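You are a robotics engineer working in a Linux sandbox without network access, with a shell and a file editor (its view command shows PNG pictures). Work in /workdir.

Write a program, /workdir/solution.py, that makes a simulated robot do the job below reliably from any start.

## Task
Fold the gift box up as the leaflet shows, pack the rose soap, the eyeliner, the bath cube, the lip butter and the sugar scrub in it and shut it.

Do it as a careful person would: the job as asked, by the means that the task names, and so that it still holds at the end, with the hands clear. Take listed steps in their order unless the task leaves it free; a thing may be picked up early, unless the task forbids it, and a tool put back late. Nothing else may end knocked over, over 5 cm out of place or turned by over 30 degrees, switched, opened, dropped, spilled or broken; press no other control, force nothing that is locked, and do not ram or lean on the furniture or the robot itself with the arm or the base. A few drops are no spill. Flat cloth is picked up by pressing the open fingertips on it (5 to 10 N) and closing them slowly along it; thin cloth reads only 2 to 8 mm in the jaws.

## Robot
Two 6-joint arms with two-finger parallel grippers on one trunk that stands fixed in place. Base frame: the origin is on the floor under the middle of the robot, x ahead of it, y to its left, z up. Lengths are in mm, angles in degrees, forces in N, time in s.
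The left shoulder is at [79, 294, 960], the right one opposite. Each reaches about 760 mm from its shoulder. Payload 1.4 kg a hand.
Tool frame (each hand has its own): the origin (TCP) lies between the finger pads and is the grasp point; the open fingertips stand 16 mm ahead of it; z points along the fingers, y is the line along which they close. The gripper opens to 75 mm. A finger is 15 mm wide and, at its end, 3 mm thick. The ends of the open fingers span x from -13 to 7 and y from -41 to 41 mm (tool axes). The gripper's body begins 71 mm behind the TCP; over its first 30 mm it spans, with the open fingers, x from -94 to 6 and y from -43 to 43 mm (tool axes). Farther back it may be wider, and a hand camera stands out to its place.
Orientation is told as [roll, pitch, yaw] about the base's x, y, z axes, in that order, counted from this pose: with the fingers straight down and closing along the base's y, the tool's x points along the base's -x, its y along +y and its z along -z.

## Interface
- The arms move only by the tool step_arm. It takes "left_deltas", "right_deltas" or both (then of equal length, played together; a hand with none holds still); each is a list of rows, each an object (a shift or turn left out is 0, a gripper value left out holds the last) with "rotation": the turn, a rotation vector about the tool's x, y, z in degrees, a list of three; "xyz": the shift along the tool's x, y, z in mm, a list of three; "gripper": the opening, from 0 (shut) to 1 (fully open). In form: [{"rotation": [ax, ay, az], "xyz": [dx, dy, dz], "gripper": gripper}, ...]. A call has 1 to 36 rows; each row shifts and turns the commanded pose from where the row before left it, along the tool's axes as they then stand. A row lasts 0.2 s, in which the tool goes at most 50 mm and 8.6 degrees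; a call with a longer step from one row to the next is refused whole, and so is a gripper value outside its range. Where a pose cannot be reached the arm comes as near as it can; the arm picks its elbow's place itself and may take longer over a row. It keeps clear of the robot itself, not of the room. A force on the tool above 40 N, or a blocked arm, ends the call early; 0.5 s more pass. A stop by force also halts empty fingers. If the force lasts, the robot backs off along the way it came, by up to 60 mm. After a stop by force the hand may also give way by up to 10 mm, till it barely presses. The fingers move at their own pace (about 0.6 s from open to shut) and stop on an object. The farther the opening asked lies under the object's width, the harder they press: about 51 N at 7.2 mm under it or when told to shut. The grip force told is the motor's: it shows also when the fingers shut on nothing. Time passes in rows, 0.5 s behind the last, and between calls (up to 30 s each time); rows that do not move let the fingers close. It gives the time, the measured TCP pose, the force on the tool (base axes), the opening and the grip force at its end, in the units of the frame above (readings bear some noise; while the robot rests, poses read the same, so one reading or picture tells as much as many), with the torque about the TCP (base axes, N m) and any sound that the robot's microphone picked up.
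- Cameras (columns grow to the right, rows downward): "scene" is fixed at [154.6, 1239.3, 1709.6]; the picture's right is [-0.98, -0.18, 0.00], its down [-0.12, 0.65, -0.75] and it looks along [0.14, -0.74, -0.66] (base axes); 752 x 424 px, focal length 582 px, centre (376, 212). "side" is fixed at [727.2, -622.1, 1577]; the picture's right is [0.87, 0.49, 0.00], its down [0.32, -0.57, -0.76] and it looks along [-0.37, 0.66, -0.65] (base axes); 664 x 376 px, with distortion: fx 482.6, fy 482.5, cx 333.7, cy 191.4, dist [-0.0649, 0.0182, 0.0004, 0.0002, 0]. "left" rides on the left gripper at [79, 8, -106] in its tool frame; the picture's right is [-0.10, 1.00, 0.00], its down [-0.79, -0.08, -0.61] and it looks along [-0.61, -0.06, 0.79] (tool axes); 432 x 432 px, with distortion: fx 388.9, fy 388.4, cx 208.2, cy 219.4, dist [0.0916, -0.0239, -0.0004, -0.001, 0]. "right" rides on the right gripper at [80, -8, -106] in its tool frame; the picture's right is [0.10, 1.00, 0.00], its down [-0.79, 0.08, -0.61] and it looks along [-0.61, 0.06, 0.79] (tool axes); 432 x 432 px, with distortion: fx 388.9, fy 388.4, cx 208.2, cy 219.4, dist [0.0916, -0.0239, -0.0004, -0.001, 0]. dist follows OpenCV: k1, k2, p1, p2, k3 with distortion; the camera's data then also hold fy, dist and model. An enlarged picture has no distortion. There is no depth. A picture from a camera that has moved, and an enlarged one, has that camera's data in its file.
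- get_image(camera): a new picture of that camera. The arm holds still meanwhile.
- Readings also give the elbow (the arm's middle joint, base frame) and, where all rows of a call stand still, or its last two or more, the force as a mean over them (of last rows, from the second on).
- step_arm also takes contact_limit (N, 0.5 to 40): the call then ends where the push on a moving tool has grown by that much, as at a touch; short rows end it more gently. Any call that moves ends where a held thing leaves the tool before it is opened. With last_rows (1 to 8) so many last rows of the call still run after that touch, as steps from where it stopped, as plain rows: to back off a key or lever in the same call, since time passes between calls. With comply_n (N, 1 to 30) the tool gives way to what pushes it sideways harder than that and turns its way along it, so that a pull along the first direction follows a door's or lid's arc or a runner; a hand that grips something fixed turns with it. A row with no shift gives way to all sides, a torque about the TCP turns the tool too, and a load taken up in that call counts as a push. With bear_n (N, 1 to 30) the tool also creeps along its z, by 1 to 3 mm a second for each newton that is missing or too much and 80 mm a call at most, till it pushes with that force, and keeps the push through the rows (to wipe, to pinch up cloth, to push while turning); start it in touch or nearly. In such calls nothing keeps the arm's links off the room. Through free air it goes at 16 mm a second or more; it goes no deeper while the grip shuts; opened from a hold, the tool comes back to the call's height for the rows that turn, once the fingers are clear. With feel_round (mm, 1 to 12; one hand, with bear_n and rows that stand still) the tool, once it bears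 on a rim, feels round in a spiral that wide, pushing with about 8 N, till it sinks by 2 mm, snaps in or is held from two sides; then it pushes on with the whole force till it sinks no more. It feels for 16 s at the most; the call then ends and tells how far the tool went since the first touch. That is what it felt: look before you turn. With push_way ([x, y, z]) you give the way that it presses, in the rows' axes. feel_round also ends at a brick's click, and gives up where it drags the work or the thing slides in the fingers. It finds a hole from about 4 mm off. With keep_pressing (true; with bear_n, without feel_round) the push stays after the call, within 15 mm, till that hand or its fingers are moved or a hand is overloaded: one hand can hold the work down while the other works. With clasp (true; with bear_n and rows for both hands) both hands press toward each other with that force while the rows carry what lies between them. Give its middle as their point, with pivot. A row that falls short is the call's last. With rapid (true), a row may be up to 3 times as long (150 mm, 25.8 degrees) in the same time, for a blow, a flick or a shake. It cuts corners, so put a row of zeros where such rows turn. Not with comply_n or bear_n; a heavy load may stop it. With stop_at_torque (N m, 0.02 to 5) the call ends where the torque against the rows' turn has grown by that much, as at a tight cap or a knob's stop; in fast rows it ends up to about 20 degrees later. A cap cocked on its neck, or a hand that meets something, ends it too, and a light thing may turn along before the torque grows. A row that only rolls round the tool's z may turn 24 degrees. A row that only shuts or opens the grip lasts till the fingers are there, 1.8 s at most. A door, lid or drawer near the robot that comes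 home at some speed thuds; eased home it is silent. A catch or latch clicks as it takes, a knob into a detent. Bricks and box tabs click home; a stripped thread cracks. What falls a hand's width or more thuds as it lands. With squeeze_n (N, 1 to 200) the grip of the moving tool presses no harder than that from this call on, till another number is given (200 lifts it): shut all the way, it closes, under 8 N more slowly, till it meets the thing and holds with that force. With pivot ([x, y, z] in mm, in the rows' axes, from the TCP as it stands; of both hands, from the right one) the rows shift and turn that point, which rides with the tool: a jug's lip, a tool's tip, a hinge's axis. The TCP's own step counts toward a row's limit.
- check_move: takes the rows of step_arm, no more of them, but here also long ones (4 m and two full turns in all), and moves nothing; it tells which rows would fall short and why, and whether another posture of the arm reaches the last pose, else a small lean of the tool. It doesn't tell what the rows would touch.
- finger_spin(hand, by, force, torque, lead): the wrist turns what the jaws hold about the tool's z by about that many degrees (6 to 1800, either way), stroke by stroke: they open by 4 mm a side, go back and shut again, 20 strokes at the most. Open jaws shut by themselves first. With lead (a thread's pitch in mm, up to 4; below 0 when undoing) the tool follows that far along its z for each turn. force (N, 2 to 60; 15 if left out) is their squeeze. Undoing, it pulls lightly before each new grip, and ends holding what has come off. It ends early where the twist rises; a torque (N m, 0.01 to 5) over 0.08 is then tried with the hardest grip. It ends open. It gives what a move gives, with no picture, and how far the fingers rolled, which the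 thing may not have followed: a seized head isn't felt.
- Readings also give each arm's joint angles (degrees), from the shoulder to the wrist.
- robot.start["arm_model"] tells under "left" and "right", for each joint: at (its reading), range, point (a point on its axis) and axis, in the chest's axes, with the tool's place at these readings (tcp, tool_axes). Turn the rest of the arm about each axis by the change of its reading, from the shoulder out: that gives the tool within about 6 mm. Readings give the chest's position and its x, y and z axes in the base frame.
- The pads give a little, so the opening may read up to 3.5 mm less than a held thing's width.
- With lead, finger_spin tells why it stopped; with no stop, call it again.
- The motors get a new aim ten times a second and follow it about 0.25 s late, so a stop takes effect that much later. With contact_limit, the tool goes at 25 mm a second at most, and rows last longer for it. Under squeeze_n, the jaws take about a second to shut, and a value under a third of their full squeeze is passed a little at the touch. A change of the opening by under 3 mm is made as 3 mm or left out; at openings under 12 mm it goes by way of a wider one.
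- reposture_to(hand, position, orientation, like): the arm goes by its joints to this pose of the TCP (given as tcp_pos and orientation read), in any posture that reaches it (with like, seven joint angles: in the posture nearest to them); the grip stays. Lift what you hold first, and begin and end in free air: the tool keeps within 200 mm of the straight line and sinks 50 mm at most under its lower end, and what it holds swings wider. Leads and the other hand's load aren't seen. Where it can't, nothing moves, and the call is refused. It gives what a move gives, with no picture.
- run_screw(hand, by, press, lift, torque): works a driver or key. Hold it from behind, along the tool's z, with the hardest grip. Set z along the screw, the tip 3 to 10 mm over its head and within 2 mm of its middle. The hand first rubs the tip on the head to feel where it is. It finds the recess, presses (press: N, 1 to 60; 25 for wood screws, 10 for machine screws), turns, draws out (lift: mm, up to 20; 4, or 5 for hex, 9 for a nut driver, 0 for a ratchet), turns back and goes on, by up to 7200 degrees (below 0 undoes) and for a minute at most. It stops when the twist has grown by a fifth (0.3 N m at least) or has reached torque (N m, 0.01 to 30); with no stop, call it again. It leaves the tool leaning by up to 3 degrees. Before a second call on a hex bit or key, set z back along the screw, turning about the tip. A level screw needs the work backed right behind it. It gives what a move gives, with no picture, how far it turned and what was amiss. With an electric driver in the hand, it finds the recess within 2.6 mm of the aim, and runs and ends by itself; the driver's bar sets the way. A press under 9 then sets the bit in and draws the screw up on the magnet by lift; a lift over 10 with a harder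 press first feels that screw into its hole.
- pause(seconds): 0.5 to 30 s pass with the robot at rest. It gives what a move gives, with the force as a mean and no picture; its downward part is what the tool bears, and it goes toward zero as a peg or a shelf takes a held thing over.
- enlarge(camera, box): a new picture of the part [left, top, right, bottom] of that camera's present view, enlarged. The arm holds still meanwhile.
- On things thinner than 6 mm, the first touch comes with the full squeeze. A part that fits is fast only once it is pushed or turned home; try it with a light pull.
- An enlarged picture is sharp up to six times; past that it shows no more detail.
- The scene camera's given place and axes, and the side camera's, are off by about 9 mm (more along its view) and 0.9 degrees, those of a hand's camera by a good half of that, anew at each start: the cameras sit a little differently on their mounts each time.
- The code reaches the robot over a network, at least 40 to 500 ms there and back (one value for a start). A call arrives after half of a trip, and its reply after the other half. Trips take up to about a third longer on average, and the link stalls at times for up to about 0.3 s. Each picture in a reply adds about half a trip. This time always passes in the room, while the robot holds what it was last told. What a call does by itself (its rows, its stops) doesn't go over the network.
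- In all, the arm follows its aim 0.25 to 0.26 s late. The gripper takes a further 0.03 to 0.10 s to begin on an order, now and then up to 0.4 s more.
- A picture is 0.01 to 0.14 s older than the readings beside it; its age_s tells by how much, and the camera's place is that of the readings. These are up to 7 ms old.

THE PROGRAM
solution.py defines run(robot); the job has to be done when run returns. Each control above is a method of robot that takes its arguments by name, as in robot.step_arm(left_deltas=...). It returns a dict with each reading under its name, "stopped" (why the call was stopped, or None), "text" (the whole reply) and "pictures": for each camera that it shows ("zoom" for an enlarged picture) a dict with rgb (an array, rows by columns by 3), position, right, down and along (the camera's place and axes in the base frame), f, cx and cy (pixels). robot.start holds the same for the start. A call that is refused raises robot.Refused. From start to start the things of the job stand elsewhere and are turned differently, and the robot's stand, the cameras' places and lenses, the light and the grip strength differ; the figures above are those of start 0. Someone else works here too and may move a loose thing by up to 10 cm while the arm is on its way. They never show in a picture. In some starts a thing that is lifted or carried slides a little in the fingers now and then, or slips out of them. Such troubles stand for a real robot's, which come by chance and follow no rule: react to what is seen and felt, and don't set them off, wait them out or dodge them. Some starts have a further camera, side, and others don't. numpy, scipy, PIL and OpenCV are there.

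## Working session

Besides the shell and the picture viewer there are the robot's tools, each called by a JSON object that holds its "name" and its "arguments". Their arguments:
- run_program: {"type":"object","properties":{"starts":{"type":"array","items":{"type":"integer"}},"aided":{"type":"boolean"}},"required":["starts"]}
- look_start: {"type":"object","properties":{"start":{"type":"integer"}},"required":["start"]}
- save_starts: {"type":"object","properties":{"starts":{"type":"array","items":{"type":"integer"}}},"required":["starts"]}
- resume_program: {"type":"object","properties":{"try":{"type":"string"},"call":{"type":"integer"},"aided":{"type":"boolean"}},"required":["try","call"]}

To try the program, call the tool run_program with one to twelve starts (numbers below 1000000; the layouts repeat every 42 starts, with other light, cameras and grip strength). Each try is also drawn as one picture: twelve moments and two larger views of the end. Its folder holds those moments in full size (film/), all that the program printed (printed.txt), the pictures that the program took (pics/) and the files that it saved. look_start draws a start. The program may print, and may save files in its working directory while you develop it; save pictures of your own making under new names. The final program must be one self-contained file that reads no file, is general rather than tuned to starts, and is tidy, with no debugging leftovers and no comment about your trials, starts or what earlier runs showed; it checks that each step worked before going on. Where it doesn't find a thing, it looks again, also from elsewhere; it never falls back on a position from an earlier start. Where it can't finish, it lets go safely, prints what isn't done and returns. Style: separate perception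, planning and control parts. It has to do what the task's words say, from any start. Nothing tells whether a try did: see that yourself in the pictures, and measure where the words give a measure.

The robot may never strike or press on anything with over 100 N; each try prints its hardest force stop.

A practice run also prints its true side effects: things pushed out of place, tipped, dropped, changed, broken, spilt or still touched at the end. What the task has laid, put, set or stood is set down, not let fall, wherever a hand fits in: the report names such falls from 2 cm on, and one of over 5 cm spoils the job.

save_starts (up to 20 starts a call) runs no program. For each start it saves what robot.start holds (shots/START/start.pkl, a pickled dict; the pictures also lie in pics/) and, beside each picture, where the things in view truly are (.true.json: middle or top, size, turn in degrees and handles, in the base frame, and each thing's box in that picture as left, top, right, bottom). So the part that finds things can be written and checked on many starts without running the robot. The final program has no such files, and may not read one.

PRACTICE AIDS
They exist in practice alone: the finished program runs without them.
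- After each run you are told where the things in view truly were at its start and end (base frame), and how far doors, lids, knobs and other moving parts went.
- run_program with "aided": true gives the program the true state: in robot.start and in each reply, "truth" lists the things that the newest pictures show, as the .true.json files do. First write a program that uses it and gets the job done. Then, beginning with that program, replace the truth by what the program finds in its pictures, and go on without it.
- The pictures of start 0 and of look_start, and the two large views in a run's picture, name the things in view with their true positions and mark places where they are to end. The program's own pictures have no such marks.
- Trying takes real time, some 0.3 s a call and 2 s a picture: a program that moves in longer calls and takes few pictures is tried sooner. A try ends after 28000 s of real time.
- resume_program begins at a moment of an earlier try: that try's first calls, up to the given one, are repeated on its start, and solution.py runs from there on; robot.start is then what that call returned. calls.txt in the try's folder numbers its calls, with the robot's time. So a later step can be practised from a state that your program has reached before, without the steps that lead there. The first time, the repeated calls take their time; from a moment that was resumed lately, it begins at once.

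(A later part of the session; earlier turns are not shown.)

```bash
cd /workdir; cat src/m_job.py
```

```text
# ======================================================================================
# Control: looking and moving about
# ======================================================================================

FAINT_SIGHT, PLAIN_SIGHT = 0.45, 0.72
NEAR_LOOK, FAR_LOOK = (210, 300), (260, 380)
PATCH = grid((0, 0, 0), (25, 25, 0), (25, 25, 1))


def moves_of(plan, work):
    if not plan.moves:
        raise Trouble(f"the hands find no room to {work}")
    return plan.moves


class Worker:
    """Keeps the picture of the table up to date, and brings the hands to where they work."""

    def __init__(self, robot):
        self.belief = Belief()
        self.hands = Hands(robot, self.belief)
        self.gifts, self.leaflet, self.table = all_gifts(), None, None
        self.calibrated, self.busy, self.random = set(), set(), np.random.default_rng(0)

    @property
    def box(self):
        return self.belief.box

    @property
    def idle(self):
        return [side for side in SIGN if side not in self.busy]

    @property
    def world(self):
        hands, gifts = self.hands, [gift for gift in self.gifts if gift.place is not None]
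        models = {side: self.belief.model(side) for side in SIGN}
        doubts = {side: 0 if side in self.calibrated else 20 for side in SIGN}
        return World(self.box, self.leaflet, gifts, models, hands.postures(), dict(hands.jaws), doubts, self.table)

    def travel(self, side, posture, opening):
        for _ in range(3):
            path = self.world.route(side, posture, max(opening, self.hands.jaws[side]))
            if path and self.hands.travel(side, path, opening):
                return
            if not path and posture is not PARKED and OTHER[side] in self.idle:
                self.park(OTHER[side])
        raise Trouble(f"the {side} arm finds no free way")

    def park(self, side):
        self.travel(side, PARKED, self.hands.jaws[side])

    def make_way(self, side, steps):
        """Park the other arm if it is idle and near some steps of this one."""
        world, other = self.world, OTHER[side]
        spheres = world.models[other].spheres(world.postures[other], JAWS)
        if other in self.idle and (between_arms(world.spheres(side, steps), spheres) - RADII).min() < 15:
            self.park(other)

    def go(self, side, step):
        self.make_way(side, [step])
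        self.travel(side, self.belief.model(side).posture(step.pose, exact=True), step.opening)

    def approach(self, move):
        self.make_way(move.side, move.key_steps())
        self.go(move.side, move.hover)
        self.busy.add(move.side)

    def begin(self, move):
        self.approach(move)
        self.hands.settle(move.side, move.hover, 2.0)
        if not self.hands.move(move.side, move.steps[0]):
            raise Trouble(f"the {move.side} hand met something")

    def work(self, ways, **options):
        if not self.hands.insist(ways, **options):
            raise Trouble(f"the {' and '.join(ways)} hand was stopped")

    def let_go(self, side, gap=0.0, way=UP * HOVER):
        """Stop pressing, open the jaws by a gap, and draw the hand back."""
        step = self.hands.step(side)
        if gap:
            step = replace(step, opening=min(self.hands.width(side) + gap, JAWS))
        self.hands.insist({side: [step, step, step] + step.line(step.shifted(way), 4)}, squeeze_n=200)
        self.busy.discard(side)

    def release(self):
        """Let go with each hand that is at work."""
        for side in sorted(self.busy):
            self.let_go(side, 25 * (self.hands.width(side) > 1), HOVER * unit(UP - self.hands.pose(side).axes[:, 2]))

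    def withdraw(self):
        for side in SIGN:
            self.park(side)

    def look(self, name):
        """Fit the box to a new picture; tells whether it fits."""
        border = max(10 + 2 * self.belief.doubts()[0], 25)
        frame = None if name in SIGN else self.belief.camera(self.hands.samples[name]).frame(self.box.corners(), border)
        return self.belief.update(self.hands.picture(name, frame)) > GOOD_FIT

    def look_well(self, sides, distances, stretched=False):
        """Look at the box from where one of some hands learns most, if need be with a nearly stretched arm."""
        world, options = self.world, []
        for side in sides:
            for posture in lookouts(world, side, self.box.corners(), distances, self.random):
                gain = self.belief.promise(self.hands.samples[side].moved({**world.postures, side: posture}))
                options.append((gain - 0.02 * world.effort(side, posture) - stretched * posture[2], side, posture))
        if not options:
            return False
        _, side, posture = max(options, key=lambda option: option[0])
        self.travel(side, posture, JAWS)
        return self.look(side)

    def look_down(self, point, distances):
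        """A picture of a point and what is around it, from as steeply above as a hand can take it; or None."""
        world, options = self.world, []
        for side in self.idle:
            for posture in lookouts(world, side, [point], distances, self.random):
                eye = world.models[side].pose(posture).at(LENS[side])
                shown = np.mean(world.box.crossings(eye, point + PATCH).min(0) > 0)
                options.append((unit(eye - point)[2] + shown - 0.002 * world.effort(side, posture), side, posture))
        if not options:
            return None
        _, side, posture = max(options, key=lambda option: option[0])
        self.travel(side, posture, JAWS)
        return self.hands.picture(side)

    def inspect(self):
        """Look at the box till its place and its creases are known. Creases that weren't worked on may stay hidden.

        Where a few pictures don't settle it, the search begins anew, wider and with the arms out of the way.
        """
        belief = self.belief
        worked, expected = belief.doubts()[3:] > 3, copy.deepcopy((belief.mean, belief.covariance))
        for attempt in range(12):
            if attempt % 4 == 0:
                self.look("scene")
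            if (self.look_well(self.idle, (220, 380)) and belief.doubts()[:3].max() < 2
                    and (belief.doubts()[3:] * (worked | (attempt < 3))).max() < min(3 + attempt, DOUBT)):
                return belief.drop_doubts()
            if attempt % 4 == 3:
                belief.mean, belief.covariance = copy.deepcopy(expected)
                belief.expect(shift=min(8 * attempt, 45))
                self.withdraw()
        raise Trouble("the box can't be made out")

    def place_leaflet(self, views):
        """Take the leaflet's place from some pictures; tells how well they show it."""
        for view in views:
            self.belief.mask(view)
        self.leaflet, score = find_leaflet([(view, self.belief.camera(view)) for view in views])
        return score

    def check_leaflet(self):
        """Place the leaflet exactly. Where the scene camera shows it poorly, a hand looks at its lower corners."""
        views = [self.hands.samples["scene"], self.hands.picture("scene")]
        if self.place_leaflet(views) < 0.8:
            views += filter(None, [self.look_down(corner, FAR_LOOK) for corner in put(LEAFLET[:2], self.leaflet)])
            if self.place_leaflet(views) < 0.3:
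                raise Trouble("the leaflet can't be made out")

    def find_box(self):
        """Find the leaflet and the blank, and learn from the blank how the arms and cameras truly stand."""
        views = [self.hands.picture(name) for name in ("scene", "side", *SIGN) if name in self.hands.samples]
        if self.place_leaflet(views) < 0.12:
            raise Trouble("the leaflet can't be seen")
        for view in views:
            self.belief = self.hands.belief = Belief()
            self.calibrated.clear()
            if self.belief.find_blank(view) > 0.1 and self.belief.update(view) > GOOD_FIT + 0.1:
                break
        else:
            raise Trouble("the blank can't be seen")
        for side in SIGN:
            if sum(self.look_well([side], (190, 330), stretched=look == 5) for look in range(6)) < 3:
                raise Trouble(f"the {side} camera can't make the blank out")
            self.calibrated.add(side)
            self.park(side)
        self.look("scene")
        self.check_leaflet()


# ======================================================================================
# Control: the gifts
# ======================================================================================

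class Carrier(Worker):
    """Finds the gifts and carries them."""

    def sight(self, gift, view):
        self.belief.mask(view)
        return find_gift(view, self.belief.camera(view), gift, self.world)

    def spot(self, gift, view):
        """Take a gift's place from a picture if it plainly shows there."""
        score, place, level = self.sight(gift, view)
        if score > PLAIN_SIGHT:
            gift.found(place, level)
        return score > PLAIN_SIGHT

    def hints(self, gift, unseen):
        """Where to look for a gift, and from how far: where the scene camera shows it, where it lay, then all over."""
        for last in (gift.place, None):
            score, place, _ = self.sight(gift, self.hands.picture("scene"))
            if score > FAINT_SIGHT:
                yield place, NEAR_LOOK
            if last is not None:
                yield last, NEAR_LOOK
            self.withdraw()
        while unseen:
            yield unseen.pop(0), FAR_LOOK

    def seek(self, gift):
        """Find a gift with a hand's camera. What shows off the point looked at gets a second look, from elsewhere."""
        unseen = search_points(self.box.at(0, -300) if gift.place is None else gift.middle, self.random)
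        for point, first in self.hints(gift, unseen):
            for distances in (first, NEAR_LOOK):
                view = self.look_down(flat(point, TABLE_Z + 22), distances)
                if view is None:
                    break
                camera, (score, place, level) = self.belief.camera(view), self.sight(gift, view)
                unseen[:] = [spot for spot in unseen if not view.usable(camera, camera.project(spot + PATCH)).all()]
                if score < FAINT_SIGHT:
                    break
                if score > PLAIN_SIGHT and np.linalg.norm((place - point)[:2]) < 30:
                    return gift.found(place, level)
                point = place
        raise Trouble(f"the {gift.name} can't be found")

    def find_gifts(self):
        """Find the gifts that aren't packed; the black one last, as the others may be taken for it."""
        for gift in sorted(self.gifts, key=lambda gift: gift.hues is None):
            if gift.level == TABLE_Z:
                self.seek(gift)
        self.table = self.table or Table(self.box, self.leaflet, self.gifts)

    def recover(self):
        """See how things stand after a step has gone wrong."""
        self.withdraw()
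        if self.table:
            self.belief.expect()
            self.inspect()
            with contextlib.suppress(Trouble):
                self.find_gifts()

    def reach_for(self, gift, goals, level):
        """Bring a hand over a gift, following it if it has been moved; gives the plan to carry it from there."""
        for attempt in range(6):
            plan = plan_carry(self.world, gift, goals, level)
            if plan is None:
                raise Trouble(f"the hands find no way to carry the {gift.name}")
            grip, before = plan[0], gift.place
            self.make_way(grip.side, plan[2])
            self.go(grip.side, grip.lookout)
            seen = self.spot(gift, self.hands.picture(grip.side))
            if not seen:
                self.seek(gift)
            unmoved = np.abs(gift.place - before).max() < 10 + 6 * attempt
            if unmoved and (plan := best_carry(self.world, [(0, grip)], goals, level)):
                if not seen:
                    self.make_way(grip.side, plan[2])
                    self.go(grip.side, grip.lookout)
                return plan
        raise Trouble(f"the {gift.name} doesn't stay in its place")

    def carry(self, gift, goals, level):
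        """Take a gift to one of some places, or back if the way is barred; set it down, and see where it lies."""
        grip, place, steps = self.reach_for(gift, goals, level)
        side, hands, around = grip.side, self.hands, grip.around(9)
        shut, least = replace(around, opening=0), grip.width - 8
        self.busy.add(side)
        hands.move(side, around.shifted(UP * 24))
        hands.settle(side, around.shifted(UP * 24))
        gift.set_down = False
        if hands.move(side, around, 8) and hands.follow({side: [shut] * 2}, squeeze_n=14) and hands.width(side) > least:
            if not hands.follow({side: steps[:-1]}) and hands.width(side) > least:
                steps, place, level = steps[hands.progress::-1] + [shut], grip.place, gift.level
                hands.follow({side: steps[:-1]})
            if hands.width(side) > least:
                hands.touch(side, steps[-1])
                gift.place, gift.level, gift.set_down = place, level, True
        self.let_go(side, 9)
        above = gift.set_down and hands.move(side, replace(grip, skew=0).lookout)
        if not (above and self.spot(gift, hands.picture(side))):
            self.seek(gift)

    def clear(self, boxes, spheres):
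        """Set the gifts aside that lie in the way of some work; gives those that have to stay."""
        for _ in range(2 * len(self.gifts)):
            errand = next_aside(self.world, in_the_way(self.gifts, boxes, spheres), boxes, spheres)
            if not errand:
                break
            self.carry(*errand)
        return in_the_way(self.gifts, boxes, spheres)

    def pack(self):
        """Lay each gift on its bed, where it is clear of the lid's flaps."""
        carries = dict.fromkeys(self.gifts, 0)
        while errand := next_to_pack(self.world, [gift for gift, count in carries.items()
                                                  if count < 6 and not bedded(self.box, gift, 9 + 3 * count)]):
            carries[errand[0]] += 1
            self.carry(*errand)
        for gift in self.gifts:
            if gift.level == TABLE_Z:
                raise Trouble(f"the {gift.name} can't be laid in the box")


# ======================================================================================
# Control: the box
# ======================================================================================

class Folder(Carrier):
    """Folds the box and shuts it."""

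    def arrange(self, planner, work):
        """Move the box, and the gifts in its way, till a planner finds good moves for some work; gives these."""
        fixed = []
        for attempt in range(6):
            world = self.world
            place, plan = best_place(world, planner, fixed)
            if place is None or attempt > 1 + len(fixed):
                crowded = planner(world)
                if crowded.moves and (attempt > 1 or crowded.cost < plan.cost + 8):
                    return crowded.moves
            spheres = world.swept(moves_of(plan, work))
            staying = self.clear([self.box] if place is None else slide(self.box, place), spheres)
            if set(staying) - set(fixed):
                fixed = [gift for gift in self.gifts if gift in fixed + staying]
            elif place is not None:
                self.slide(*moves_of(plan_slide(self.world, place), "slide the box"))
        raise Trouble(f"the hands find no room to {work}")

    def slide(self, move):
        side, steps = move.side, move.steps
        if steps[0].force.any():
            self.approach(move)
            rise = UP * self.hands.touch(side, steps[0].pressing(NO_FORCE))
            steps = [step.shifted(rise) for step in [steps[0].pressing(steps[0].force * UP)] * 2 + steps]
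        else:
            self.begin(move)
            steps = [replace(steps[0], opening=0)] * 2 + steps[1:]
        self.work({side: steps}, squeeze_n=15)
        self.let_go(side, 26)
        self.belief.expect(place=move.boxes[-1].place, shift=17)
        self.inspect()

    def hold(self, hold):
        side, step = hold.side, hold.steps[0]
        self.approach(hold)
        free = step.pressing(NO_FORCE)
        rise = UP * self.hands.touch(side, free)
        self.work({side: free.shifted(rise).line(step.shifted(rise), 4)[1:]})

    def stroke(self, flap, work, misses=0):
        """Make one stroke at a flap, staying at its peak so that the crease sets, and see what it has done."""
        hands = self.hands
        stroke, = self.arrange(lambda world: plan_stroke(world, flap, misses), work)
        side = stroke.side
        self.approach(stroke)
        self.look(side)
        stroke = stroke.renewed(self.box)
        stroke = replace(stroke, hinge=stroke.hinge + UP * hands.touch(side, stroke.start))
        pressed = hands.insist({side: stroke.press()}, squeeze_n=7)
        if pressed and hands.insist({side: stroke.steps()}, squeeze_n=stroke.squeeze):
            hands.wait(stroke.seconds)
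            hands.insist({side: stroke.release()}, squeeze_n=200)
        else:
            here = hands.step(side)
            rise = (JAWS - here.opening) / 2 * abs(here.pose.axes[2, 1]) + 5
            opened, hover = (replace(step, opening=JAWS) for step in (here.shifted(UP * rise), stroke.hover))
            hands.insist({side: here.line(opened, 5) + opened.line(hover, 6)}, squeeze_n=200)
        self.busy.discard(side)
        self.belief.expect({flap.creases[-1]: stroke.outcome})
        self.inspect()
        return stroke

    def fold(self, name, goal, least):
        """Bend a flap till it rests at its goal, or till more strokes would gain nothing."""
        flap, full_strokes, misses = FLAPS[name], 0, 0
        for _ in range(16):
            angle = flap.angle(self.box)
            if angle >= (goal if full_strokes < 3 else least):
                return
            full_strokes += self.stroke(flap, f"fold the {name} up", misses).peak == flap.peak
            misses += flap.angle(self.box) < angle + 3
        if flap.angle(self.box) < least:
            raise Trouble(f"the {name} doesn't stay up")

    def fold_sides(self):
        for name in sorted(SIDES, key=lambda name: plan_stroke(self.world, FLAPS[name]).cost):
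            self.fold(name, 82, 76)

    def fold_ears(self):
        """Fold the ears in. The inner wall's edge is eased off the table first, as there is no room for it later."""
        if max(self.box[ear] for ear in EARS[2:]) < 20:
            self.fold("inner", 14, 10)
        for ear in EARS:
            for attempt in itertools.count():
                if self.box[ear] > 80 - 2.5 * attempt:
                    break
                if attempt == 4:
                    raise Trouble(f"the {ear} doesn't stay in")
                self.push_ear(ear)

    def push_ear(self, ear):
        hold, push = self.arrange(lambda world: plan_ear(world, ear), f"fold the {ear} in")
        wall = PANELS[ear].parent
        self.hold(hold)
        self.begin(push)
        self.belief.expect({ear: (85, 20), wall: (self.box[wall] - 4, 3.5)})
        self.work({push.side: push.steps})
        self.hands.wait(2)
        self.work({push.side: [step.pressing(NO_FORCE) for step in push.steps[-2:-7:-1]]})
        self.let_go(push.side)
        self.let_go(hold.side)
        self.inspect()

    def roll_front(self):
        """Fold the front wall up and roll it over the ears till its tabs sit in the floor's slots."""
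        for attempt in itertools.count():
            if self.box["front"] > 82 and self.box["top"] + self.box["inner"] > 168:
                return
            if attempt == 3:
                raise Trouble("the front wall's tabs don't take")
            for name in SIDES:
                if self.box[name] < 82:
                    self.stroke(replace(FLAPS[name], peak=95), f"set the {name} upright")
            hold, roll = self.arrange(plan_roll, "roll the front wall")
            self.hold(hold)
            self.begin(roll)
            self.belief.expect({name: (angle, 3) for name, angle in zip(FRONT_WALL + SIDES, ROLL[-1][:3] + (88,) * 4)})
            locked = False
            try:
                for first, second in zip(roll.steps, roll.steps[1:]):
                    self.work({roll.side: first.line(second, 4)}, squeeze_n=30)
                self.let_go(hold.side)
                locked = 2 * CARD < self.hands.width(roll.side) and self.lock(roll.side, hold.side)
            finally:
                angles = ((90, 2), (90, 2), (90, 2)) if locked else ((55, 20), (27, 5), (68, 20))
                self.belief.expect(dict(zip(FRONT_WALL, angles)))
            self.let_go(roll.side, 30 if locked else 52)
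            self.inspect()

    def lock(self, pinching, pressing):
        """Press the rolled wall's top down, easing and renewing the pinch on it, till the tabs click."""
        hands, clicks = self.hands, self.hands.clicks
        self.look(pressing)
        press, = moves_of(plan_one(self.world, ridge_presses(self.box, pressing)), "press the front wall home")
        self.approach(press)
        ridge = press.steps[0].shifted(UP * hands.touch(pressing, press.steps[0]))
        for force in (12, 22, 29, 35, 35, 37):
            if force > 30 and hands.clicks > clicks + 1:
                break
            hands.follow({pressing: [ridge.pressing(-force * UP)] * 4})
            if force > 20:
                hands.grip(pinching, 13, squeeze_n=200)
                hands.grip(pinching, 0)
        self.let_go(pressing)
        self.park(pressing)
        return hands.clicks > clicks

    def fold_lid_flaps(self):
        for name in WINGS:
            self.fold(name, 83, 79)
        self.fold("tuck", 57, 42)

    def raise_back(self):
        """Lift the lid by its tuck, then push the back wall upright. An ear that stands out would jam it."""
        for attempt in itertools.count():
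            for ear in EARS[:2]:
                if self.box[ear] < 76 and plan_ear(self.world, ear).moves:
                    self.push_ear(ear)
            box = self.box
            if box["back"] > 37 - 2 * attempt:
                return
            if attempt == 5:
                raise Trouble("the back wall doesn't stay up")
            if swing(box) < 14:
                hold, lift = self.arrange(plan_lift, "lift the lid")
                self.bend(hold, lift, {"back": (20, 8), "lid": (4, 8), "tuck": (box["tuck"] - 3, 4)})
            else:
                hold, push = self.arrange(plan_back, "push the back wall up")
                self.bend(hold, push, {"back": (42, 8), "lid": (box["lid"] + 4, 10)})

    def bend(self, hold, move, outcome):
        self.hold(hold)
        self.begin(move)
        self.belief.expect(outcome)
        self.work({move.side: move.steps[:move.peak]}, squeeze_n=15)
        self.hands.wait(4)
        self.work({move.side: move.steps[move.peak:]})
        self.let_go(move.side, move.hover.opening, -60 * move.steps[-1].pose.axes[:, 2])
        self.let_go(hold.side)
        self.inspect()

    def seat_front(self):
        """Press the front wall home once more: by way of the ears and sides, the rising back wall levers it up."""
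        presses = [press for side in SIGN for press in ridge_presses(self.box, side, (0, 40, -40))]
        for press in plan_one(self.world, presses).moves:
            self.approach(press)
            ridge = press.steps[0].shifted(UP * self.hands.touch(press.side, press.steps[0]))
            pressed = ridge.pressing(-34 * UP)
            self.hands.follow({press.side: ridge.line(pressed, 8) + [pressed] * 6})
            self.let_go(press.side)
            self.belief.expect()
            self.inspect()

    def shut(self):
        """Push the lid over and down while the other hand holds the box and guides the tuck in; see that it stays."""
        for attempt in itertools.count():
            if swing(self.box) > 176:
                return
            if attempt == 3:
                raise Trouble("the lid doesn't stay shut")
            guide, push = self.arrange(plan_shut, "shut the lid")
            self.begin(guide)
            self.begin(push)
            self.belief.expect({"back": (55, 20), "lid": (40, 30), "tuck": (self.box["tuck"], 20)})
            for i in range(0, len(push.steps), 5):
                self.work({move.side: move.steps[i:i + 5] for move in (guide, push)})
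            self.hands.wait(4)
            self.belief.expect({name: (90, 2) for name in ("back", "lid", "tuck") + WINGS})
            self.release()
            self.withdraw()
            self.hands.wait(30)
            self.inspect()


# ======================================================================================
# Control: the job
# ======================================================================================

def run(robot):
    folder = Folder(robot)
    tasks = [("find the box", folder.find_box),
             ("find the gifts", folder.find_gifts),
             ("fold the sides up", folder.fold_sides),
             ("fold the ears in", folder.fold_ears),
             ("roll the front wall", folder.roll_front),
             ("fold the lid's flaps", folder.fold_lid_flaps),
             ("fold the back wall up", folder.raise_back),
             ("press the front wall home", folder.seat_front),
             ("pack the gifts", folder.pack),
             ("shut the lid", folder.shut),
             ("draw the hands back", folder.withdraw)]
    for done, (_, task) in enumerate(tasks):
        for attempt in range(4):
            try:
                if attempt:
                    folder.recover()
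                task()
                break
            except (Trouble, robot.Refused) as trouble:
                reason = trouble
                folder.release()
        else:
            print(f"Not done: {', '.join(name for name, _ in tasks[done:])}. Reason: {reason}.")
            return
    print("The box is folded, packed and shut.")
```

```bash
cd /workdir; cat src/i_pairs.py; cat dev2/common.py dev2/mk.py dev2/all.py; cat dev2/x11.py
```

```text
# ======================================================================================
# Planning: folding with two hands
# ======================================================================================

@dataclass(frozen=True, eq=False)
class Move:
    """What one hand does: it comes from `hover` to the first of its steps; `work` names the panels it may touch.

    `boxes` holds the box's state at each step. The hand stays a while after `peak` steps, so that the crease sets.
    """
    side: str
    hover: Step
    steps: list
    work: tuple
    cost: float
    boxes: list = None
    peak: int = None

    def key_steps(self):
        return self.steps[:-1:max(len(self.steps) // 8, 1)] + [self.steps[-1], self.hover]

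    def room(self, world):
        if not self.boxes:
            return world.room(self.side, self.key_steps(), self.work)
        room = replace(world, box=self.boxes[0]).room(self.side, [self.hover, self.steps[0]], self.work)
        for i in range(len(self.steps) - 1, 0, -4):
            if room > 0:
                room = min(room, replace(world, box=self.boxes[i]).room(self.side, [self.steps[i]], self.work))
        return room


def feasible(world, moves, count):
    """The cheapest moves that an arm can make, with their cost and spheres."""
    found = []
    for move in sorted(moves, key=lambda move: move.cost):
        room = move.room(world)
        if room > 0:
            found.append((move.cost + 0.5 * max(12 - room, 0), move, world.spheres(move.side, move.key_steps())))
            if len(found) == count:
                break
    return found


def plan_one(world, moves):
    """The best of some moves while the other arm stays where it is."""
    plans = [Plan(cost + 0.03 * world.effort(move.side, world.posture(move.side, move.hover)), (move,))
             for cost, move, _ in feasible(world, moves, 10)]
    return min(plans, key=lambda plan: plan.cost, default=Plan())


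def plan_pair(world, holds, moves):
    """The best pair of a hold for one hand and a move for the other."""
    best, pairs = Plan(), []
    for side in SIGN:
        if found := feasible(world.alone(side), [move for move in moves if move.side == side], 30):
            partners = feasible(world.alone(OTHER[side]), [hold for hold in holds if hold.side != side], 200)
            pairs += itertools.product(partners, found)
    pairs.sort(key=lambda pair: pair[0][0] + pair[1][0])
    for (hold_cost, hold, holding), (move_cost, move, moving) in pairs:
        if hold_cost + move_cost >= best.cost:
            break
        room = min((between_arms(moving, centres) - RADII).min() for centres in holding[:-1])
        cost = hold_cost + move_cost + 0.5 * max(20 - room, 0)
        if room > 0 and cost < best.cost:
            best = Plan(cost, (hold, move))
    return best


def holds_on(box, side, spots, force):
    """Ways to press panels that lie on the table down with the shut fingers; a spot is panel, u, v and cost."""
    holds = []
    for (name, u, v, cost), yaw, lean in itertools.product(spots, range(0, 360, 30), (0, 15, -15, 28, -28)):
        step = fingertip_at(box.at(u, v, CARD), hand_axes(heading(yaw), 0, lean), -UP, force)
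        hover = step.pressing(NO_FORCE).shifted(UP * HOVER)
        holds.append(Move(side, hover, [step], (name, "front", "top"), cost + 0.5 * abs(lean)))
    return holds


def ear_pushes(box, side, ear, peak):
    """Ways to push an ear round with the shut fingers.

    At first the fingertips lead and push low and far out, or else the side wall would tip in and jam the ear on the
    card below. That matters less once the wall's other ear props it.
    """
    signs = np.sign(PANELS[ear].hinge)
    propped = any(box[name] > 50 for name in NAMES[1:] if PANELS[name].parent == PANELS[ear].parent)
    angles = np.linspace(box[ear] - 24, peak, int((peak - box[ear]) / 12) + 4)
    bent = [box.bent({ear: angle}) for angle in angles]
    touches = [(b.on(ear, *signs * [81.5 + 12, 83.2 + np.interp(b[ear], (45, 90), (47, 44))], -CARD / 2),
                b.rotations[INDEX[ear], :, 2]) for b in bent]
    touches = [(flat(point, max(point[2], TABLE_Z + 11)), toward) for point, toward in touches]
    outward, inward = signs[0] * box.axes[:, 0], -signs[1] * box.axes[:, 1]
    moves = []
    for yaw, lean, slant in itertools.product(range(-120, 121, 20), (0, 12, -12, 24), (0, 8, 16, -10)):
        upright = hand_axes(turn(UP * yaw) @ cross(inward, UP), 0, lean)
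        slanted = [turn(cross(UP, outward) * slant * np.clip((100 - angle) / 70, 0, 1)) @ upright for angle in angles]
        early = max(finger_lead(axes, unit(flat(toward)), 38) for axes, (_, toward) in zip(slanted[1:5], touches[1:]))
        leads = [max(finger_lead(axes, toward, 38), 0) for axes, (_, toward) in zip(slanted, touches)]
        if max(leads) < 26:
            steps = [fingertip_at(point - toward * lead, axes, toward, 0.01 * max(angle, 0))
                     for (point, toward), lead, axes, angle in zip(touches, leads, slanted, angles)]
            cost = 0.2 * abs(lean) + 0.1 * abs(slant) + 0.4 * max(leads[5:], default=0) + max(early + 2, 0)
            cost += 0 if propped else max(abs(yaw + 24 * signs.prod()) - 17, 0) * np.interp(early, (-10, -2), (0, 1.5))
            moves.append(Move(side, steps[0].shifted(UP * 60), steps, (ear,), cost))
    return moves


def plan_ear(world, ear):
    """One hand holds the blank down while the other pushes an ear in."""
    box, sign = world.box, np.sign(PANELS[ear].hinge[0])
    if "front" in ear:
        holds = holds_on(box, "left", [("base", -30 * sign, 40, 0), ("back", 0, 125, 0), ("lid", 0, 170, 3)], 22)
        holds += holds_on(box, "right", [("inner", -55 * sign, -175, 10), ("inner", -20 * sign, -185, 10)], 22)
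    else:
        name, v = ("front", -120) if box["front"] < 20 else ("base", -45)
        holds = holds_on(box, "right", [(name, u, v, 0) for u in (0, -45, 45)], 22)
    return plan_pair(world, holds, [move for side in SIGN for move in ear_pushes(box, side, ear, 150)])


# Angles of the front wall, its top and the inner wall; how far out the finger bears; tilt and opening of the hand.
ROLL = ((50, 3, 20, 24, 42, 0), (70, 3, 20, 27, 30, 0), (86, 4, 22, 29, 15, 0), (89, 13, 38, 30, 10, 26),
        (87, 28, 42, 33, 8, 46), (85, 36, 56, 36, 5, 52), (85, 38, 75, 37, 0, 52), (86, 42, 92, 38, 0, 46),
        (88, 46, 106, 39, 0, 36), (89, 52, 116, 41, 0, 24), (90, 58, 120, 43, 0, 13))
CREASE = 120.0  # the moment at which a long crease yields, in N mm


def front_rolls(box, side):
    """Ways to raise the front wall and roll the inner wall over the ears.

    The shut fingers lift the flap and carry it up. Then the jaws open: the inner finger wipes the inner wall over and
    down, starting near its root so that the wall's top bends first, and the outer one comes down behind the wall.
    An inner wall that is bent already wouldn't carry the flap up: then the jaws come open and the outer finger helps.
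    """
    outward = -box.axes[:, 1]
    straight = box["top"] + box["inner"] < 45
    _, reach, height = box.local(box.on("inner", 0, -197.4 if straight else -168, -CARD / 2))
    if straight:
        reach, low = min(reach, -176), np.clip(height / 2 - 2, 4, 28)
        lead = (reach - 10, low, 45), (reach + 8, low, 45), (-168, 28, 48)
    else:
        low = max(height + 6, 38)
        lead = (reach - 40, low, 45), (reach, low, 45), (-81, 72, 45), (-57, 74, 45), (-47, 63, 22)
    keys = [(box.at(0, v, up), NO_FORCE, tilt, 0 if straight else 46) for v, up, tilt in lead]
    for front, top, inner, radius, tilt, opening in ROLL if straight else ROLL[7:]:
        bent = box.bent({"front": front, "top": top, "inner": inner})
        slope = front + top + inner
        wipe = np.clip(abs(slope - 180) / 60, 0, 0.5)
        force = np.array([0, -wipe, 1]) * CREASE / (radius + 7) if opening else UP * CREASE / (radius + 60)
        keys.append((bent.on("inner", 0, -146.3 - radius, -CARD / 2 - 2.5 * max(sind(slope - tilt), 0)),
                     bent.rotations[INDEX["inner"]] @ force, tilt, opening))
    moves = []
    for u, lean, flip in itertools.product((-50, -42, -56), (22, 30, 14), (1, -1)):
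        steps = []
        for point, force, tilt, opening in keys:
            contact = np.array([7 * np.sign(lean), -flip * opening / 2, 0])
            pose = Pose.placing(contact, point + u * box.axes[:, 0], hand_axes(outward, -tilt, lean, flip))
            steps.append(Step(pose, opening, force, contact))
        moves.append(Move(side, steps[0].shifted(UP * 45), steps + [replace(steps[-1], opening=0)], FRONT_WALL,
                          0.3 * abs(u + 50) + 0.8 * abs(lean - 22)))
    return moves


def ridge_presses(box, side, spots=(72, 64)):
    """Ways to press the rolled wall's top down with the shut fingers; as a rule at its far end."""
    presses = []
    for u, yaw, lean, tilt in itertools.product(spots, range(0, 360, 15), (0, 12, -12, 24, -24), (0, 12, -12)):
        step = Step(Pose(box.at(u, -80, 60), box.axes @ hand_axes(heading(yaw), tilt, lean)), 0)
        presses.append(Move(side, step.shifted(UP * 40), [step], FRONT_WALL + ("right side",),
                            0.4 * abs(lean) + 0.4 * abs(tilt) + 20 * abs(sind(yaw))))
    return presses


def plan_roll(world):
    """The left hand holds the floor down while the right one rolls the front wall, and then presses that wall home."""
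    box = world.box
    world, rolled = (replace(world, box=box.bent(dict(zip(FRONT_WALL, angles))))
                     for angles in ((0, 0, 20), ROLL[-1][:3]))
    rolls, presses = [], ridge_presses(box, "left")
    for _, roll, _ in feasible(world.alone("right"), front_rolls(box, "right"), 4):
        pinch = roll.steps[-2]
        press = plan_one(rolled.with_arm("right", world.posture("right", pinch), pinch.opening), presses)
        if press.moves:
            rolls.append(replace(roll, cost=roll.cost + press.cost))
    spots = [("base", u, v, 0.1 * (v - 30) + 0.2 * (u + 45)) for u in (0, -25, -45) for v in (30, 48)]
    return plan_pair(world, holds_on(box, "left", spots, 26), rolls)
def mstr(job, m):
    if isinstance(m, Stroke): return '%s %s a%.0f in%.0f top%d lean%d K%.1f' % (type(m).__name__, short(m.flap.creases[-1]), m.angle, m.inside, m.top, m.lean, job.world.stiffness(m.side, m.start))
    p = m.steps[0].pose; return '%s at %s z %s x %s c%.0f' % (m.side[0], job.box.local(p.point).astype(int), np.round(p.axes[:, 2] @ job.box.axes, 1), np.round(p.axes[:, 0] @ job.box.axes, 1), m.cost)
def hook(cls, name, before=None, after=None):
    f = getattr(cls, name)
    def g(job, *a, **k):
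        t = time.process_time()
        if before: before(job, *a)
        r = f(job, *a, **k)
        if after: after(job, r, time.process_time() - t, *a)
        return r
    setattr(cls, name, g)
def fresh(): return {n: a for n, a in tangles().items() if n in INDEX and DEV['truth'][n]['call'] > DEV.get('since', 0)}
RESCUE = False
def _inspect(job):
    DEV['since'] = DEV['calls']; DEV['group'] = DEV['calls']; err = None
    try: _inspect0(job)
    except Trouble as e: err = e
    DEV['group'] = None; T = fresh(); bad = {n: job.box[n] - a for n, a in T.items() if abs(job.box[n] - a) > 7 and n not in ("top", "inner") and a > -3}; d = job.box.place - tplace()
    print('SEEN', 'n%d' % sum(v['call'] > DEV['since'] for v in DEV['views']), '%d,%d,%d' % tuple(job.box.place), ' '.join('%s=%.0f' % (short(n), job.box[n]) + ('(%+.0f)' % (job.box[n] - T[n]) if abs(job.box[n] - T.get(n, job.box[n])) > 2 else '') for n in sorted(NAMES[1:]) if abs(job.box[n]) > 5 or n in bad))
    if T and (bad or err or np.abs(d).max() > 20):
        print('WRONG', err, bad, d)
        if RESCUE:
            for n, a in T.items():
                if n in bad or job.belief.spread(n) > 3: job.belief.expect_angle(n, a, 1.5)
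            job.belief.expect(place=tplace() + getattr(job, 'off', 0), shift=3); job.look('scene'); job.look_well(job.idle, (220, 380)); err = None
    elif T: job.off = d
    if err: raise err
    if not job.busy: mark(job, 'seen', True)
_inspect0 = Worker.inspect; Worker.inspect = _inspect
_init0 = Trouble.__init__
def _tinit(self, *a): Exception.__init__(self, *a); print('TROUBLE', DEV['calls'], *a)
Trouble.__init__ = _tinit
TASKS = 'find_box find_gifts fold_sides fold_ears roll_front fold_lid_flaps raise_back seat_front pack shut'.split()
for _n in TASKS: hook(Folder, _n, after=lambda job, r, t, n=_n: mark(job, n))
hook(Folder, 'arrange', after=lambda job, r, t, p, work: print('PLAN', DEV['calls'], '%.0fs' % t, ' | '.join(mstr(job, m) for m in r)))
hook(Folder, 'slide', before=lambda job, m: print('SLIDE', job.box.place, m.boxes[-1].place, m.work[:1], mstr(job, m)))
def gerr(job, g, place):
    t = DEV['truth'].get(g.name)
    return '' if not t or place is None else 'err %s tilt %s z%.0f' % (np.r_[place[:2] - t['centre'][:2] - getattr(job, 'off', np.zeros(3))[:2], 0 if g.round else wrap(place[2] - t['yaw'], 180)].astype(int), t['tilt'], t['foot_top_z'][0])
def _sight(job, r, t, g, view):
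    print('  sight #%d' % view.call, view.name, short(g.name), '%.2f' % r[0], None if r[1] is None else r[1].astype(int), gerr(job, g, r[1]))
    DEV['views'].append(dict(call=view.call, name=view.name, meta=view.meta, png=view.jpg, postures=view.postures, openings=view.openings, mean=job.belief.mean.copy(), cov=job.belief.covariance.copy(), truth=copy.deepcopy(DEV['truth']), gift=g.name, leaflet=job.leaflet, found=r))
hook(Carrier, 'sight', after=_sight)
hook(Carrier, 'reach_for', after=lambda job, r, t, g, *a: print('CARRY', DEV['calls'], g.name, r[0].side, r[0].across, r[0].lean, g.place.astype(int), r[1].astype(int)))
hook(Carrier, 'carry', after=lambda job, *a: mark(job, 'carried', True))
hook(Hands, 'grip', after=lambda h, r, t, side, o: show(JOB[0], side, 'grip'))
_run0 = run
def whole(skip=(), stop=None):
    def body(job):
        globals()['Folder'] = lambda robot: job
        for n in list(skip) + (TASKS[TASKS.index(stop):] if stop else []): setattr(job, n, lambda: None)
        _run0(job.hands.robot); print('END t%.0f' % job.hands.reading['time'], tstr())
    return wrap_run(body, Folder)
import sys,pickle,glob
src=''.join(open(f).read() for f in sorted(glob.glob('/workdir/src/*.py')))
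if len(sys.argv)>1:
    res=None
    if len(sys.argv)>2:
        d=[f'/workdir/runs/{sys.argv[2]}']
        M=pickle.load(open(d[0]+'/dev.pkl','rb'))['marks'];n=int(sys.argv[3]);res=(n,M[n])
    src+=open('/workdir/dev2/harness.py').read()+'RESUME=%r\n'%(res,)+open('/workdir/dev2/common.py').read()+open('/workdir/dev2/'+sys.argv[1]).read()
open('/workdir/solution.py','w').write(src);compile(src,'s','exec')
run = whole(TASKS[:2] if RESUME else ())
VERBOSE = 0
def variant(stroke, inside=2.0, load=21.0, squeeze=14.0, mode='base', dip=0.0):
    class V(Pry):
        @property
        def first_tilt(self): return -np.degrees(CARD / (self.span + 7)) - dip
        def parts(self):
            L = self.load; gripped = self.at(self.first_tilt, self.span, L); s0 = self.start.pressing(-L * UP)
            on = lambda s, k: replace(s, contact=s.contact * [1, k, 1])
            shut = lambda way: [replace(s, opening=self.span - 18) for s in way]
            tilts = shut([self.at(t, self.span - 2, L) for t in (0, 4, 8, 9)])
            if mode == 'base': return [self.press() + shut([s0, gripped]), shut(gripped.line(on(gripped, -1), 2) + on(gripped, -1).line(gripped, 2)), tilts]
            if mode == 'noseat': return [self.press() + shut([s0, gripped]), tilts]
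            if mode == 'mid': return [[on(s, 0.3) for s in self.press()] + shut([on(s0, 0.3), on(gripped, 0.3), gripped]), tilts]
            if mode == 'slow': return [self.press() + shut([s0, gripped]), shut(gripped.line(on(gripped, -1), 2) + [on(gripped, -1)] * 3 + on(gripped, -1).line(gripped, 2) + [gripped] * 3), tilts]
    V.inside, V.load, V.squeeze = inside, load, squeeze
    return V(**vars(stroke))
VARS = 3 * [dict(), dict(inside=5), dict(inside=8), dict(inside=5, squeeze=11), dict(inside=5, load=27), dict(inside=5, mode='noseat'), dict(inside=3, soft=1)]
def body(job):
    job.find_box(); true_gifts(job); h = job.hands; mark(job, 'find')
    print(job.belief.mean[BLOCKS['left']])
    n = 0
    for name in ('left side', 'left wing', 'right side', 'right wing'):
        flap = FLAPS[name]
        if plan_stroke(job.world, flap).cost > 45 or n == 3: continue
        n += 1
        for v in VARS:
            v = dict(v); tag = str(v); soft = v.pop('soft', 0)
            p = plan_stroke(job.world, flap)
            if not p.moves: break
            st = variant(p.moves[0], **v); side = st.side
            job.approach(st); job.look(side); st = st.renewed(job.box)
            rise = h.touch(side, st.start); st = replace(st, hinge=st.hinge + UP * rise)
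            out = ['%s K%.1f l%d rise%.1f a%.1f' % (short(name), job.world.stiffness(side, st.start), st.lean, rise, tangles().get(name, -9)), tag]
            for k, way in enumerate([st.parts()[0], sum(st.parts()[1:], [])] if soft else [sum(st.parts(), [])]):
                ok = h.insist({side: way}, squeeze_n=7 if soft and not k else st.squeeze)
                P = h.pose(side); A = P.at([0, -st.flip * h.width(side) / 2, 0]); Bp = P.at([0, st.flip * h.width(side) / 2, 0])
                out.append('| a%.1f w%+.1f g%.0f Fz%.0f Au%.1f zA%.1f zB%.1f' % (tangles().get(name, -9), h.width(side) - st.length, h.reading[side + '_grip_force'], h.reading[side + '_wrist_force'][2], (A - st.hinge) @ st.outward, A[2] - 740 - rise, Bp[2] - 740 - rise))
                if not ok: break
            print(*out)
            opened = st.at(9, JAWS)
            h.insist({side: [opened.pressing(-7 * UP)] * 3 + [opened] + opened.line(replace(st.hover, opening=JAWS), 4)}, squeeze_n=200)
            job.busy.discard(side); job.belief.expect({name: (tangles().get(name, 0), 0.5)})
run = wrap_run(body, Folder)
```

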